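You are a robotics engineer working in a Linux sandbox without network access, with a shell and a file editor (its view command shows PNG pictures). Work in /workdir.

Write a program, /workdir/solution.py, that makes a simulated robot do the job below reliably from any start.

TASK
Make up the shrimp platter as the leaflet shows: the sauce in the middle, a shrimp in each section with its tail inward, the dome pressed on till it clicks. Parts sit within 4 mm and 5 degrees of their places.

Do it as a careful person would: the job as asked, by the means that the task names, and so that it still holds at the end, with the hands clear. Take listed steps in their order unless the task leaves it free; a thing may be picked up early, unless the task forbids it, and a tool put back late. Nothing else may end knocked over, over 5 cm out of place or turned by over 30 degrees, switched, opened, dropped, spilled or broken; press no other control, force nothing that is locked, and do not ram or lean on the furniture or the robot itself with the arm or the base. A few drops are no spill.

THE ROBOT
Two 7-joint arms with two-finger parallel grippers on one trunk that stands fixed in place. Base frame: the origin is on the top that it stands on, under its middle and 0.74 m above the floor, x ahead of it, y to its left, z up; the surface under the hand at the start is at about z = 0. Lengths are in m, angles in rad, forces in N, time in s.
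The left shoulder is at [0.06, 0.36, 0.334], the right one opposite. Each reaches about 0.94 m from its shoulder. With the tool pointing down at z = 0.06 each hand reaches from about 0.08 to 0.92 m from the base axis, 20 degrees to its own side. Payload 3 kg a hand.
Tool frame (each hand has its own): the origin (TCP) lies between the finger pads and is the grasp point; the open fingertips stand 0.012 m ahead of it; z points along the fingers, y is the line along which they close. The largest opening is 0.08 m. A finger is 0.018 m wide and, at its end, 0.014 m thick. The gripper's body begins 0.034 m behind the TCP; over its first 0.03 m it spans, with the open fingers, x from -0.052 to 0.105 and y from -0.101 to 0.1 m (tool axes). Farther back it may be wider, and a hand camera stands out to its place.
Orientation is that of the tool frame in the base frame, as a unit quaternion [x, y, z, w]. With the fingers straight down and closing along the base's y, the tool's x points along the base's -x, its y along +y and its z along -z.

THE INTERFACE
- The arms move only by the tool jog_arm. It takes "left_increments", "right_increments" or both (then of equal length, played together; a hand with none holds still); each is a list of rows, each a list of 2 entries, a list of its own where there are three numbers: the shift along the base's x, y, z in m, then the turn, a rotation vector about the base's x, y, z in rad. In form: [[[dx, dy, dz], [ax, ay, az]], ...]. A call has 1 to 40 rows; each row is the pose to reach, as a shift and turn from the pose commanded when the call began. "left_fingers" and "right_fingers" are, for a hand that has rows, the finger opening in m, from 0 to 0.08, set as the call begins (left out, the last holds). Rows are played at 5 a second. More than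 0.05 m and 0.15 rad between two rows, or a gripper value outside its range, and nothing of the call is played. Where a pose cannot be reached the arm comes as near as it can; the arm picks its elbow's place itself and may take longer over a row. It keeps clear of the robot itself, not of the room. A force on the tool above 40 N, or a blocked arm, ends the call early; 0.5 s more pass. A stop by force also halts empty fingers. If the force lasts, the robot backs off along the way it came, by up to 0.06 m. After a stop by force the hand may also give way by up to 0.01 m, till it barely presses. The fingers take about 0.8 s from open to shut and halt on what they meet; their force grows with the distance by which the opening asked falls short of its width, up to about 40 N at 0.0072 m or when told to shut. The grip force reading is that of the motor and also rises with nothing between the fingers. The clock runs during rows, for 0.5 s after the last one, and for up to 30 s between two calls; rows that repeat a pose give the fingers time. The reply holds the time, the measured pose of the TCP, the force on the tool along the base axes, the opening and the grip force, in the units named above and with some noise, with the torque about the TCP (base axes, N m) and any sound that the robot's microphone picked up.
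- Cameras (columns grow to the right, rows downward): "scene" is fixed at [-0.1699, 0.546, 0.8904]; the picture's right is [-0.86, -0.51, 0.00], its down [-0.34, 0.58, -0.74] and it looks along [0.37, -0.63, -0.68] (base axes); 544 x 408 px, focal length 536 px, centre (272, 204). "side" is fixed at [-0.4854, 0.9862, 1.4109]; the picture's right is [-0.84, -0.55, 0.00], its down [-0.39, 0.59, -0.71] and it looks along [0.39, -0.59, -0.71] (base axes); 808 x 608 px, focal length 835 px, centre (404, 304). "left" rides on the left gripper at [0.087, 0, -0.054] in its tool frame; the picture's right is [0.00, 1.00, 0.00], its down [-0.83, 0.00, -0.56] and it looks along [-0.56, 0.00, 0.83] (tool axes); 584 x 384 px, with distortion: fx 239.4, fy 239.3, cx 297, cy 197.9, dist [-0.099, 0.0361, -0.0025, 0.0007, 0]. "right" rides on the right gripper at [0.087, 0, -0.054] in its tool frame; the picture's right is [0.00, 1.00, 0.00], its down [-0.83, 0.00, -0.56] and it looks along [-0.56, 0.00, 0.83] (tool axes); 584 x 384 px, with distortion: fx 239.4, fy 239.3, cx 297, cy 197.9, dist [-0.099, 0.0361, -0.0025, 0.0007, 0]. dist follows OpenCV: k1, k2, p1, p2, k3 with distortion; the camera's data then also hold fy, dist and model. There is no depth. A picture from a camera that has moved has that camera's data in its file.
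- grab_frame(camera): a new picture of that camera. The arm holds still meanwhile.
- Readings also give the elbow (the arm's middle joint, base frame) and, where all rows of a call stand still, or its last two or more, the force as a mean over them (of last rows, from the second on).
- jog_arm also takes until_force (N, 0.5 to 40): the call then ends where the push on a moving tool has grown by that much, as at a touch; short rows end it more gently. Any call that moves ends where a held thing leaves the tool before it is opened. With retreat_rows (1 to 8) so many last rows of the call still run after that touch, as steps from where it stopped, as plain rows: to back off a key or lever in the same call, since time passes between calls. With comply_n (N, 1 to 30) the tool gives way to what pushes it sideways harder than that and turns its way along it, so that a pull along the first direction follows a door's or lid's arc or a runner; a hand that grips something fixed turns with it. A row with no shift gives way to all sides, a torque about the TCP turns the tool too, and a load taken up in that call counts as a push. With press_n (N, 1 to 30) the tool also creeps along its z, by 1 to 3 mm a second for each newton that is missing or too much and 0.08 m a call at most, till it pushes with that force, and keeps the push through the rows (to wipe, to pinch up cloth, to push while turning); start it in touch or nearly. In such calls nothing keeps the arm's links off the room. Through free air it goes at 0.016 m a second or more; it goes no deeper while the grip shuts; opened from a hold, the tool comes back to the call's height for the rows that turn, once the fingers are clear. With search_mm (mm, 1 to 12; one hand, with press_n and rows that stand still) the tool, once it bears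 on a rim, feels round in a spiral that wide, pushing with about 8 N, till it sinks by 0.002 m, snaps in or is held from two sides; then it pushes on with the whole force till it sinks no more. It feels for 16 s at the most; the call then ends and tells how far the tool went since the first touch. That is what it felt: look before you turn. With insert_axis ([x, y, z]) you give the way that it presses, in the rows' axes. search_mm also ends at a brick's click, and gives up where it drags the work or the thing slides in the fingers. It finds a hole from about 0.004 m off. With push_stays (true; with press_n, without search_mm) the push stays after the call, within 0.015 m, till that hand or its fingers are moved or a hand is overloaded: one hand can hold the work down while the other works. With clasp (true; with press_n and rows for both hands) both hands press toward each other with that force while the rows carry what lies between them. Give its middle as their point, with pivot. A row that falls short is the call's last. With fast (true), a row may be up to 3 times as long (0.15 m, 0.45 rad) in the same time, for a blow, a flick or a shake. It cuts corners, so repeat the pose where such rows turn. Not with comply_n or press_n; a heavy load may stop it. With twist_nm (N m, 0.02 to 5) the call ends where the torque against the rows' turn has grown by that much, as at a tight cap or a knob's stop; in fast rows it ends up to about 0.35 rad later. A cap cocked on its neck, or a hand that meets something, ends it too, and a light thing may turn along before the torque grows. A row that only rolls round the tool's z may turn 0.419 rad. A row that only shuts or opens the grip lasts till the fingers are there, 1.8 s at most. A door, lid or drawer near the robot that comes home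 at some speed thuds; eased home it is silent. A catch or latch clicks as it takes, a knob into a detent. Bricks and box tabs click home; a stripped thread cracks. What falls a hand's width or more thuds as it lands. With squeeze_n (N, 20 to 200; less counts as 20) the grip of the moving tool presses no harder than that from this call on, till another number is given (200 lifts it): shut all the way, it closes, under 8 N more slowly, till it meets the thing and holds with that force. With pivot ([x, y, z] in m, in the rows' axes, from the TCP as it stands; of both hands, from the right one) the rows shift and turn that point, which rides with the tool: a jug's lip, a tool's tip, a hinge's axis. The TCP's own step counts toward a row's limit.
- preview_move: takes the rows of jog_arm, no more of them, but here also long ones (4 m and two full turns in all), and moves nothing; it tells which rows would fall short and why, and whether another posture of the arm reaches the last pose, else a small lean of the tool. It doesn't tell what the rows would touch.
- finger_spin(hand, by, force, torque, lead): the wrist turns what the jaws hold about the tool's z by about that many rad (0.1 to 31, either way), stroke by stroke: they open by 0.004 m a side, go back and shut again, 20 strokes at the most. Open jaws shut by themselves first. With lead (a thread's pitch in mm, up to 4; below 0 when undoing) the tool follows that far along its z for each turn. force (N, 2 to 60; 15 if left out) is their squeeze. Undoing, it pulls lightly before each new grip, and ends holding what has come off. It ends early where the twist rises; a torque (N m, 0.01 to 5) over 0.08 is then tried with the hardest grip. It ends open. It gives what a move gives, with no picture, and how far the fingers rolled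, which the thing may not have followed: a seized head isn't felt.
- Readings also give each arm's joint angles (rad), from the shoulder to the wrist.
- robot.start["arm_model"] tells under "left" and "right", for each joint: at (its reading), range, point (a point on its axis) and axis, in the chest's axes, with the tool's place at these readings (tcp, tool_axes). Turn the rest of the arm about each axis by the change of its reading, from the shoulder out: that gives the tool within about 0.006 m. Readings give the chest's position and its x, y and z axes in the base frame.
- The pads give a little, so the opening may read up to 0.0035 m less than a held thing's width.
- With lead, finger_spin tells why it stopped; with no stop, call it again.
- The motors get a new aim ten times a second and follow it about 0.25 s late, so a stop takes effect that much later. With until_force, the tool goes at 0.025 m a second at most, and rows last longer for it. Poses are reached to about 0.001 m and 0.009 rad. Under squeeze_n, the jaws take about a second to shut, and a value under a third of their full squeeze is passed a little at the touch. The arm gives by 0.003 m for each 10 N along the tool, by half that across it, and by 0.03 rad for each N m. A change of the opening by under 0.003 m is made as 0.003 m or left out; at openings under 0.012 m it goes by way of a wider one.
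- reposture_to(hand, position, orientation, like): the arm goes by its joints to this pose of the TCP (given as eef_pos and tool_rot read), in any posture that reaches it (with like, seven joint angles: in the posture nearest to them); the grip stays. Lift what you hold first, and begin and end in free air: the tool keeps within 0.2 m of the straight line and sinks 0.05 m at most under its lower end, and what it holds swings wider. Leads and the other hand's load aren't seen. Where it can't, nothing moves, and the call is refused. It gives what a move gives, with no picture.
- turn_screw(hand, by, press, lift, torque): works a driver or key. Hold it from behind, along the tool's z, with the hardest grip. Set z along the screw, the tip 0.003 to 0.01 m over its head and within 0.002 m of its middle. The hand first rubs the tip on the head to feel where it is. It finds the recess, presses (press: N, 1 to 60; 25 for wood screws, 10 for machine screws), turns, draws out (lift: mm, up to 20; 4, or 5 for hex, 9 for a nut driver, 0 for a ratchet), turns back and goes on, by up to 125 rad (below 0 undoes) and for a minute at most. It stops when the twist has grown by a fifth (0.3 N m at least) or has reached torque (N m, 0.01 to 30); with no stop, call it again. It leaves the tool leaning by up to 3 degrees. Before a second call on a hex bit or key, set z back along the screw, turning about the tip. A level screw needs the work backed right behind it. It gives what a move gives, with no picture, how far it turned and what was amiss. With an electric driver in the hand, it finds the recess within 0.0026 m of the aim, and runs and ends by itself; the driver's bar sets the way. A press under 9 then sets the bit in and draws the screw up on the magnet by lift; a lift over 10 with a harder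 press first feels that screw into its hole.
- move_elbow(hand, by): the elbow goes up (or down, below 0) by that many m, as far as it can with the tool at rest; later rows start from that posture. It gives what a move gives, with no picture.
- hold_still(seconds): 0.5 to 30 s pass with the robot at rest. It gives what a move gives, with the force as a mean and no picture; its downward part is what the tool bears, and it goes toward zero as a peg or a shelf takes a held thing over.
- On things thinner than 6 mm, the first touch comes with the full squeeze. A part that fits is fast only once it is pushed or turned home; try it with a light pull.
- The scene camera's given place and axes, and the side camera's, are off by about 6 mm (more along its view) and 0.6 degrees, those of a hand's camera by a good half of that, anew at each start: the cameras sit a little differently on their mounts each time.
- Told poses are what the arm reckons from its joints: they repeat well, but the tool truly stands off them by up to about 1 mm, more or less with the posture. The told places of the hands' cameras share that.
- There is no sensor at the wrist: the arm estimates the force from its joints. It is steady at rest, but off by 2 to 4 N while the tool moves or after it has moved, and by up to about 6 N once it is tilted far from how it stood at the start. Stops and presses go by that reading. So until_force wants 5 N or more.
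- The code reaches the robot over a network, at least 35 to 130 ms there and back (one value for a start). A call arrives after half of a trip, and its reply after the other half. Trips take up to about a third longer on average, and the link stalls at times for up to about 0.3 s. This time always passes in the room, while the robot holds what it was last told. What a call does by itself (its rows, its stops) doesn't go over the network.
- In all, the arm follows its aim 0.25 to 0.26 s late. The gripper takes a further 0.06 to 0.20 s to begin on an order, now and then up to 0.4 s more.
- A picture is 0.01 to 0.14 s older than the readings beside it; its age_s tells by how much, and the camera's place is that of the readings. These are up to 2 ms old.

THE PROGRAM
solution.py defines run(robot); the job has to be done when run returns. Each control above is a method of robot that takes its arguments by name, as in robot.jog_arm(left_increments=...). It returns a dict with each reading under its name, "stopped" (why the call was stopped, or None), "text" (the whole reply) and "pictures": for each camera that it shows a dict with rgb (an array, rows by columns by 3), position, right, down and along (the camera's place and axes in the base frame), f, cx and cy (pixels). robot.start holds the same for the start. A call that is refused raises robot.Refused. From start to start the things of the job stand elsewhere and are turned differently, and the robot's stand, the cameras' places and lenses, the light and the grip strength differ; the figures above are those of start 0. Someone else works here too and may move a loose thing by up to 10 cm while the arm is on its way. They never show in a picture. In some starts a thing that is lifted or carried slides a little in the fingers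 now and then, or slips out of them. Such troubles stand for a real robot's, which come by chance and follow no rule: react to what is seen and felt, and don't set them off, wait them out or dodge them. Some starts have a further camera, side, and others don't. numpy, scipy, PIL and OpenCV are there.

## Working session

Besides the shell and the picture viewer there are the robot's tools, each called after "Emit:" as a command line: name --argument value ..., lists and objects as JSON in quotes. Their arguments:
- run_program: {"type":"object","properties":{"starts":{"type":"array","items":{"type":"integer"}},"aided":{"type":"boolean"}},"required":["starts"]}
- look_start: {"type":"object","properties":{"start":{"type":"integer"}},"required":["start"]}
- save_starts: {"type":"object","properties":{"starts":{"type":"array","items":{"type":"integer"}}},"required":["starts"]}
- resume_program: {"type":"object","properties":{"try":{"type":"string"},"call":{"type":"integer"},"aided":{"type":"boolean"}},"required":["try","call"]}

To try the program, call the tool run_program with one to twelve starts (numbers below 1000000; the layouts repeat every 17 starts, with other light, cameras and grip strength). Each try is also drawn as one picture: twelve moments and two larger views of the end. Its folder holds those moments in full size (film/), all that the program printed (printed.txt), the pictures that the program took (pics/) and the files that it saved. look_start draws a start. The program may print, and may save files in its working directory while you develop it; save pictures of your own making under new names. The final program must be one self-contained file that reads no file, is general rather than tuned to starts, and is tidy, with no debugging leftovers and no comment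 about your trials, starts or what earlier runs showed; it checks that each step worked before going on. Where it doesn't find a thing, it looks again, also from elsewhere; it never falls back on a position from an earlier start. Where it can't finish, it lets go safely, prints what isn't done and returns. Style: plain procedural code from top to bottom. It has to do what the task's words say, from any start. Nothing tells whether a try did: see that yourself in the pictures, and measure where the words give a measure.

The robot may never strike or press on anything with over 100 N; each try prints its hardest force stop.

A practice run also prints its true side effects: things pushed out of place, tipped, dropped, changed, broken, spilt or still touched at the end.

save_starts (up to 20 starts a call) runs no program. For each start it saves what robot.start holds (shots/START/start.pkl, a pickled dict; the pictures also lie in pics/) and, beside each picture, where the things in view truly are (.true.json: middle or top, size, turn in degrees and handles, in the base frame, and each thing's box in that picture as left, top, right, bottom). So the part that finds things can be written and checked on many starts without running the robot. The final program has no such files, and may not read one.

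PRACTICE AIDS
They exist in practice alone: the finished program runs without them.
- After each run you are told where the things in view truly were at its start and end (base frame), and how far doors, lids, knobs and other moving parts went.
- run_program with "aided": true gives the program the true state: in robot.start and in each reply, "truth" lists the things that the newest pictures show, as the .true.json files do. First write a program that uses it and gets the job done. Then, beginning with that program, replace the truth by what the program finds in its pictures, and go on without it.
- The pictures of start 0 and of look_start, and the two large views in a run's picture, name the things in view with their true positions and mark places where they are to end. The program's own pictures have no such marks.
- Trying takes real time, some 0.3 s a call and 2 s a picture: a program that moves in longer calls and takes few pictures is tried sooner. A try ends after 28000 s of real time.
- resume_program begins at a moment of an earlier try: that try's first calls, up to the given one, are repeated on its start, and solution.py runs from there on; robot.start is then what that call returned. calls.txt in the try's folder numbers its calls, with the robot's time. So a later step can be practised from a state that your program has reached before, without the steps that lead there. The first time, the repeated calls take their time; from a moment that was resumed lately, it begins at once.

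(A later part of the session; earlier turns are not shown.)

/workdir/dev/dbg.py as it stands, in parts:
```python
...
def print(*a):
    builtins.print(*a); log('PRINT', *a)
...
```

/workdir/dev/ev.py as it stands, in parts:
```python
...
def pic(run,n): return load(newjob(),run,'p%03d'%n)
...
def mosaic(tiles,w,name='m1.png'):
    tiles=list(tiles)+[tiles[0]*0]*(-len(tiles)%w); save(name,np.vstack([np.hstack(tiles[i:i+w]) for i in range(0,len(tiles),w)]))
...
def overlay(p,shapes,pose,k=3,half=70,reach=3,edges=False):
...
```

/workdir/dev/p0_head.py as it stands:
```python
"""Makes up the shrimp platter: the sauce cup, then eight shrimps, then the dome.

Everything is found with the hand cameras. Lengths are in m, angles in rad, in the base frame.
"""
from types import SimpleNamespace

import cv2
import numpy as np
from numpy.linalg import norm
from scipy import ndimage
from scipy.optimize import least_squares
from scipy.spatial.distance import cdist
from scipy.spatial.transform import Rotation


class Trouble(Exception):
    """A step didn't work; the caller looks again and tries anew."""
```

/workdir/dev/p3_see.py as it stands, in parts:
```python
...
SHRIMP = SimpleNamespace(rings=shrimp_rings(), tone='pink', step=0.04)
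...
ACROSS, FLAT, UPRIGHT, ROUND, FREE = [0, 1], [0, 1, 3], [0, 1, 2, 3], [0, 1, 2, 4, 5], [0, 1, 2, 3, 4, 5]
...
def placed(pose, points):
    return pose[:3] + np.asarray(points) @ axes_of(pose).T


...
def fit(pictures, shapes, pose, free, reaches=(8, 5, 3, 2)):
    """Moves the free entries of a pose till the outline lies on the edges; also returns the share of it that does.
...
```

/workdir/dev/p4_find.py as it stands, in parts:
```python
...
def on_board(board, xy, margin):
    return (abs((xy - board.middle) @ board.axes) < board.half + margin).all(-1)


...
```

View /workdir/dev/m1.png

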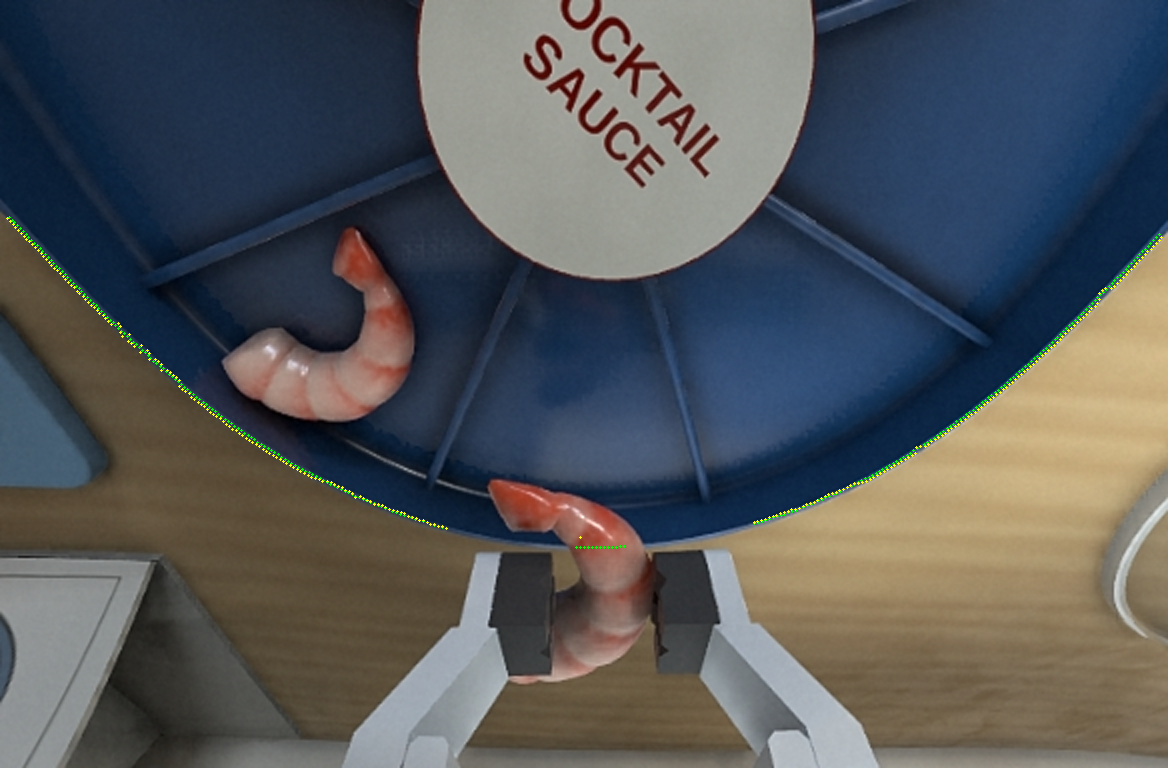

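```bash
cd /workdir/dev; grep "locate shrimp\|choose" ../runs/016_start7/log.txt | cut -c1-170 | sed -n 14,42p
```

```text
[174]  locate shrimp pic [33] (0.4112 0.1323 0.0070 y-0.5 l0.0) moved 0.6 share 0.94 err [-0.8  0.3  0. ] yaw -0.5 tilt 0 REL [1.4 0.4] 0.2
[174] choose shrimp (0.2980 -0.0580 0.0050 y-140.0 l0.0) left (-3.5, 7, 7, 95, 30, 20, 0) flip 0 pitch 0 follow 0.26 cost 0.9 rise 1.5 t 0.3 [ 1.   0.3  0.   2.4 -0.   0.
[179]  locate shrimp pic [34] (0.2966 -0.0579 0.0080 y-140.7 l0.0) moved 3.3 share 0.98 err [-0.4  0.1  0. ] yaw 0.3 tilt 0 
[182]  locate shrimp pic [35] (0.2964 -0.0578 0.0080 y-140.8 l0.0) moved 0.2 share 0.96 err [-0.6  0.2  0. ] yaw 0.2 tilt 0 
[198] choose shrimp (0.4540 -0.2040 0.0050 y-90.0 l0.0) right (17, -17, 7, 0, 31, 21, 5) flip 180 pitch 0 follow 0.26 cost 5.9 rise 1.5 t 0.7 [ 0.4  0.1 -0.   2.7  0.   0
[205]  locate shrimp pic [38] (0.4517 -0.2052 0.0010 y-98.3 l37.2) moved 4.7 share 0.90 err [ 3.5  0.7 -6.6] yaw 0.7 tilt 33 
[205] choose shrimp (0.4517 -0.2052 0.0010 y-98.3 l37.2) right (17, -17, 7, 0, 31, 21, 5) flip 180 pitch 24 follow 0.26 cost 7.0 rise 0.0 t 0.3 [0.3 0.2 0.  2.5 0.  0.7 0
[209]  locate shrimp pic [39] (0.4486 -0.2061 0.0051 y-99.6 l34.3) moved 5.1 share 0.84 err [ 0.1 -0.2 -2.3] yaw -0.6 tilt 33 
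[212]  locate shrimp pic [40] (0.4494 -0.2058 0.0038 y-98.8 l35.0) moved 1.5 share 0.82 err [ 1.   0.1 -3.6] yaw 0.2 tilt 33 
[216] choose shrimp (0.4494 -0.2058 0.0038 y-98.8 l35.0) right (17, -17, 7, 0, 31, 21, 5) flip 180 pitch 12 follow 0.26 cost 7.5 rise 0.0 t 0.3 [0.1 0.3 0.2 2.3 0.  0.9 0
[220]  locate shrimp pic [41] (0.4485 -0.2060 0.0051 y-99.8 l33.8) moved 1.6 share 0.83 err [-1.1 -0.1 -2.3] yaw -1.8 tilt 32 
[223]  locate shrimp pic [42] (0.4484 -0.2061 0.0054 y-99.6 l33.7) moved 0.4 share 0.83 err [-1.1 -0.1 -1.9] yaw -1.6 tilt 32 
[227] choose shrimp (0.4484 -0.2061 0.0054 y-99.6 l33.7) right (0, -6, 7, 180, 70, 55, 6) flip 0 pitch 24 follow 0.26 cost 9.7 rise 2.9 t 0.4 [ 0.3  0.2  0.1  2.5 -0.   0
[230]  locate shrimp pic [43] (0.4491 -0.2064 0.0052 y-99.4 l33.1) moved 0.8 share 0.82 err [-0.6 -0.5 -2.1] yaw -1.4 tilt 31 
[233]  locate shrimp pic [44] (0.4495 -0.2062 0.0048 y-98.8 l33.1) moved 0.6 share 0.79 err [-0.1 -0.3 -2.5] yaw -0.8 tilt 31 
[241] choose shrimp (0.4495 -0.2062 0.0048 y-98.8 l33.1) right (17, -17, 7, 0, 31, 21, 5) flip 180 pitch 12 follow 0.00 cost 9.7 rise 0.0 t 0.4 [-0.1  0.3  0.3  2.4  0.1 
[244]  locate shrimp pic [45] (0.4517 -0.1937 0.0020 y-100.4 l28.4) moved 13.0 share 0.91 err [-0.4  0.1 -4. ] yaw -0.4 tilt 26 
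[244] choose shrimp (0.4517 -0.1937 0.0020 y-100.4 l28.4) right (17, -17, 7, 0, 31, 21, 5) flip 180 pitch 12 follow 0.00 cost 9.7 rise 0.0 t 0.3 [-0.   0.2  0.3  2.5  0.1
[247]  locate shrimp pic [46] (0.4520 -0.1942 0.0029 y-100.3 l27.6) moved 1.1 share 0.85 err [-0.3 -0.2 -3. ] yaw -0.3 tilt 26 
[250]  locate shrimp pic [47] (0.4524 -0.1943 0.0022 y-100.2 l27.4) moved 0.8 share 0.85 err [ 0.1 -0.4 -3.7] yaw -0.2 tilt 26 
[254] choose shrimp (0.4524 -0.1943 0.0022 y-100.2 l27.4) right (1, -7, 7, 165, 70, 53, 5.5) flip 0 pitch 24 follow 0.26 cost 9.9 rise 3.9 t 0.3 [ 0.7  0.2 -0.3  2.5 -0.1
[259]  locate shrimp pic [48] (0.4526 -0.1948 0.0034 y-100.8 l26.2) moved 1.3 share 0.79 err [ 0.2  0.2 -2.4] yaw -0.8 tilt 26 
[262]  locate shrimp pic [49] (0.4525 -0.1951 0.0032 y-100.3 l26.8) moved 0.4 share 0.84 err [ 0.1 -0.3 -2.6] yaw -0.3 tilt 26 
[279] choose shrimp (0.4180 -0.3280 0.0050 y-30.0 l0.0) left (-3.5, 7, 7, 95, 30, 20, 0) flip 0 pitch 0 follow 0.26 cost 0.0 rise 0.0 t 0.3 [ 1.1  1.   0.   1.1 -0.   1. 
[286]  locate shrimp pic [52] (0.4187 -0.3295 0.0000 y-36.7 l0.0) moved 5.3 share 0.99 err [-0.3 -0.5  0. ] yaw 0.3 tilt 0 
[289]  locate shrimp pic [53] (0.4188 -0.3294 0.0000 y-37.1 l0.0) moved 0.1 share 0.97 err [-0.2 -0.4  0. ] yaw -0.1 tilt 0 
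[307]  locate shrimp pic [56] (0.3216 0.0446 0.0070 y-92.2 l0.0) moved 4.2 share 0.97 err [-0.4 -0.4  0. ] yaw -0.2 tilt 0 REL [0.9 0.2] -1.5
[319]  locate shrimp pic [58] (0.3218 0.0443 0.0070 y-92.7 l0.0) moved 0.3 share 0.98 err [-0.2  0.3  0. ] yaw -0.7 tilt 0 REL [1.2 0.3] -1.9
[319] choose dome (0.4160 0.4820 0.0140 y0.0 l0.0) left (0, 0, 71, 60, 56, 28, 0) flip 0 pitch 0 follow 0.26 cost 0.0 rise 0.0 t 0.6 [-0.2 -0.2 -0.1  2.8 -0.   0.5 -0.8]
```

```bash
cd /workdir/dev; cat > t.py <<'EOF'
exec(open('ev.py').read())
run='016_start7'
P={n:pic(run,n) for n in list(range(0,6))+list(range(38,50))}
pose0,_=fit([P[38]],[SHRIMP],np.array([0.4517,-0.2052,0.005,np.radians(-98),0,0]),FREE,(12,8,5,3,2))
for ns in ([38],[39],[40],[38,39],[38,39,40],[41,42],[43,44],[41,42,43,44]):
    pose,sh=fit([P[n] for n in ns],[SHRIMP],pose0,FREE,(12,8,5,3,2)); W=placed(pose,SHRIMP.rings); b=P[38].job.board
    low=[(int(W[k,:,2].argmin()),round(float(W[k,:,2].min()*1000),1),int(on_board(b,W[k,W[k,:,2].argmin(),:2],0))) for k in range(12)]
    print(ns,pose[:3]*1000,np.degrees(pose[3:]),'%.2f'%sh,'top %.1f'%(W[...,2].max()*1000),[l[1:] for l in low])
o=min([o for o in P[38].truth if 'cooked' in o['name']],key=lambda o:norm(np.subtract(o['centre'],pose[:3]))); print(o)
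pose,sh=fit([P[n] for n in (38,39,40)],[SHRIMP],pose0,FREE,(12,8,5,3,2))
mosaic([overlay(P[n],[SHRIMP],pose,4,60) for n in (38,39,40)],3)
EOF
python t.py
```

```text
[38] [ 452.2 -205.1    0.4] [-97.6   0.6  37.2] 0.93 top 24.0 [(10.6, 1), (7.3, 1), (2.1, 0), (-2.0, 0), (-6.6, 0), (-8.0, 0), (-7.5, 0), (-5.1, 0), (-2.6, 0), (1.9, 0), (6.7, 1), (9.1, 1)]
[39] [ 448.7 -206.1    4.8] [-99.5   0.4  34.3] 0.83 top 28.5 [(14.6, 1), (11.6, 1), (6.8, 1), (3.0, 0), (-1.4, 0), (-2.8, 0), (-2.5, 0), (-0.5, 0), (1.7, 0), (5.9, 0), (10.4, 1), (12.7, 1)]
[40] [ 450.7 -205.9    1.4] [-98.1   1.6  36. ] 0.79 top 24.7 [(11.2, 1), (7.9, 1), (2.8, 1), (-1.1, 0), (-5.5, 0), (-6.7, 0), (-6.2, 0), (-3.7, 0), (-1.2, 0), (3.2, 0), (7.9, 1), (10.2, 1)]
[38, 39] [ 448.2 -206.     6.2] [-99.8  -0.3  34.2] 0.84 top 30.0 [(16.1, 1), (13.2, 1), (8.4, 1), (4.7, 0), (0.2, 0), (-1.4, 0), (-1.2, 0), (0.7, 0), (2.8, 0), (6.9, 0), (11.5, 1), (13.8, 1)]
[38, 39, 40] [ 448.5 -205.9    5.7] [-99.7  -0.1  34.5] 0.83 top 29.5 [(15.6, 1), (12.6, 1), (7.8, 1), (4.0, 0), (-0.5, 0), (-2.1, 0), (-1.8, 0), (0.1, 0), (2.3, 0), (6.4, 0), (11.0, 1), (13.4, 1)]
[41, 42] [ 448.3 -206.     5.7] [-99.8   0.3  33.9] 0.83 top 29.3 [(15.4, 1), (12.4, 1), (7.7, 1), (4.0, 0), (-0.4, 0), (-1.9, 0), (-1.6, 0), (0.4, 0), (2.5, 0), (6.6, 0), (11.2, 1), (13.4, 1)]
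[43, 44] [ 448.9 -206.1    5.7] [-98.9   0.7  33.1] 0.81 top 29.0 [(15.1, 1), (12.1, 1), (7.4, 1), (3.8, 0), (-0.4, 0), (-1.7, 0), (-1.3, 0), (0.7, 0), (2.9, 0), (6.9, 0), (11.4, 1), (13.6, 1)]
[41, 42, 43, 44] [ 448.3 -206.     6.5] [-99.7   0.1  33.6] 0.82 top 30.2 [(16.2, 1), (13.2, 1), (8.6, 1), (4.9, 0), (0.5, 0), (-1.0, 0), (-0.7, 0), (1.2, 0), (3.3, 0), (7.4, 0), (11.9, 1), (14.1, 1)]
{'name': 'cooked shrimp', 'centre': [0.453, -0.206, 0.014], 'size': [0.056, 0.036, 0.016], 'yaw': -99.0, 'tilt': 33, 'foot_top_z': [-0.005, 0.033]}
```

View /workdir/dev/m1.png

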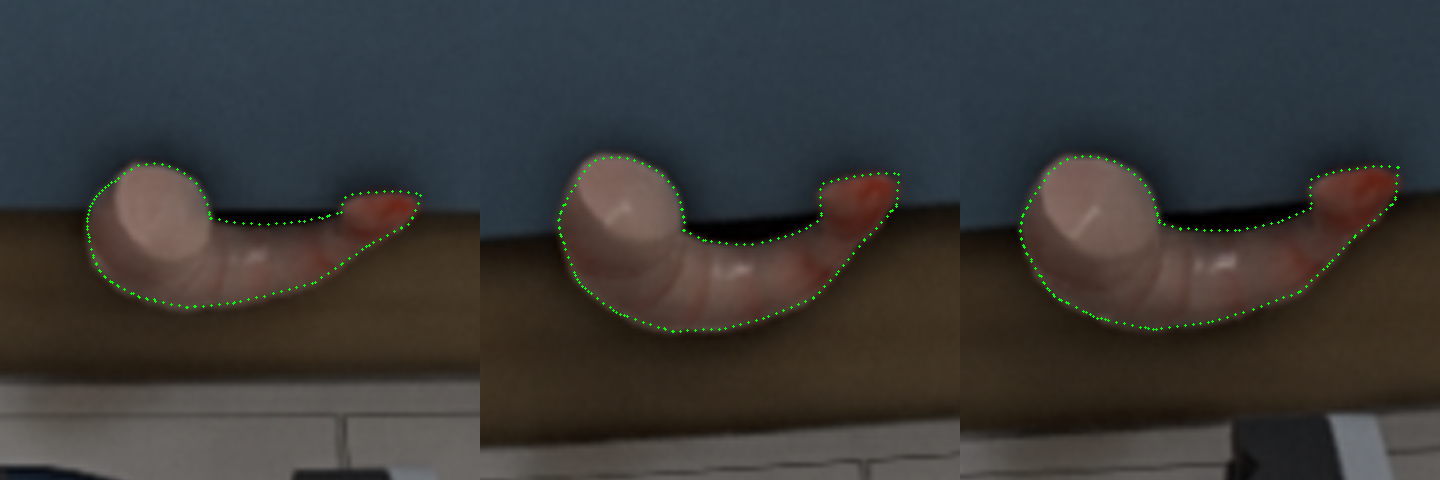

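```bash
cd /workdir; grep -h "fingers .* ->" runs/016_start0/log.txt runs/016_start7/log.txt | awk '{print $3,$5,$6}' | sort -n | uniq -c | tr '\n' ';'; grep -rh -i "broke" runs/*/printed.txt | head -3; ls runs; cat runs/016_start7/printed.txt | head -5 | cut -c1-200
```

```text
      1 16.5 15.3 2;      1 16.5 16.9 0;      3 16.5 19.8 14;      1 16.5 19.8 15;      2 16.5 19.8 18;      1 16.5 19.9 15;      1 16.5 19.9 18;      1 16.5 19.9 19;      1 16.5 20.0 18;      3 16.5 20.1 15;      1 16.5 20.1 16;      1 16.5 20.1 17;      1 20.0 28.9 36;      1 20.0 29.1 24;      1 26.0 25.6 0;      6 26.0 25.7 0;      2 26.0 25.9 0;      5 26.0 26.0 0;      2 30.0 30.1 0;      1 45.3 45.3 0;      1 46.4 48.4 10;      1 48.4 48.0 0;      1 49.5 50.8 4;      1 50.0 55.3 24;      1 50.0 55.5 21;      1 51.5 52.1 0;      1 56.0 55.8 0;      2 70.0 70.4 0;      2 76.0 76.3 0;002_start5
003_start5
004_start3
005_start5
006_start0
006_start12
006_start13
006_start2
006_start4
006_start5
006_start6
006_start7
007_start7
008_start5
009_start1
009_start7
010_start1
010_start12
010_start16
010_start6
010_start7
010_start9
011_start7
012_start7
014_start107
014_start109
014_start114
014_start2
015_start0
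016_start0
016_start7
the platter is not where it was seen
the platter is not where it was seen
Traceback (most recent call last):
  File "solution.py", line 1333, in run
    try: _run(robot)
```

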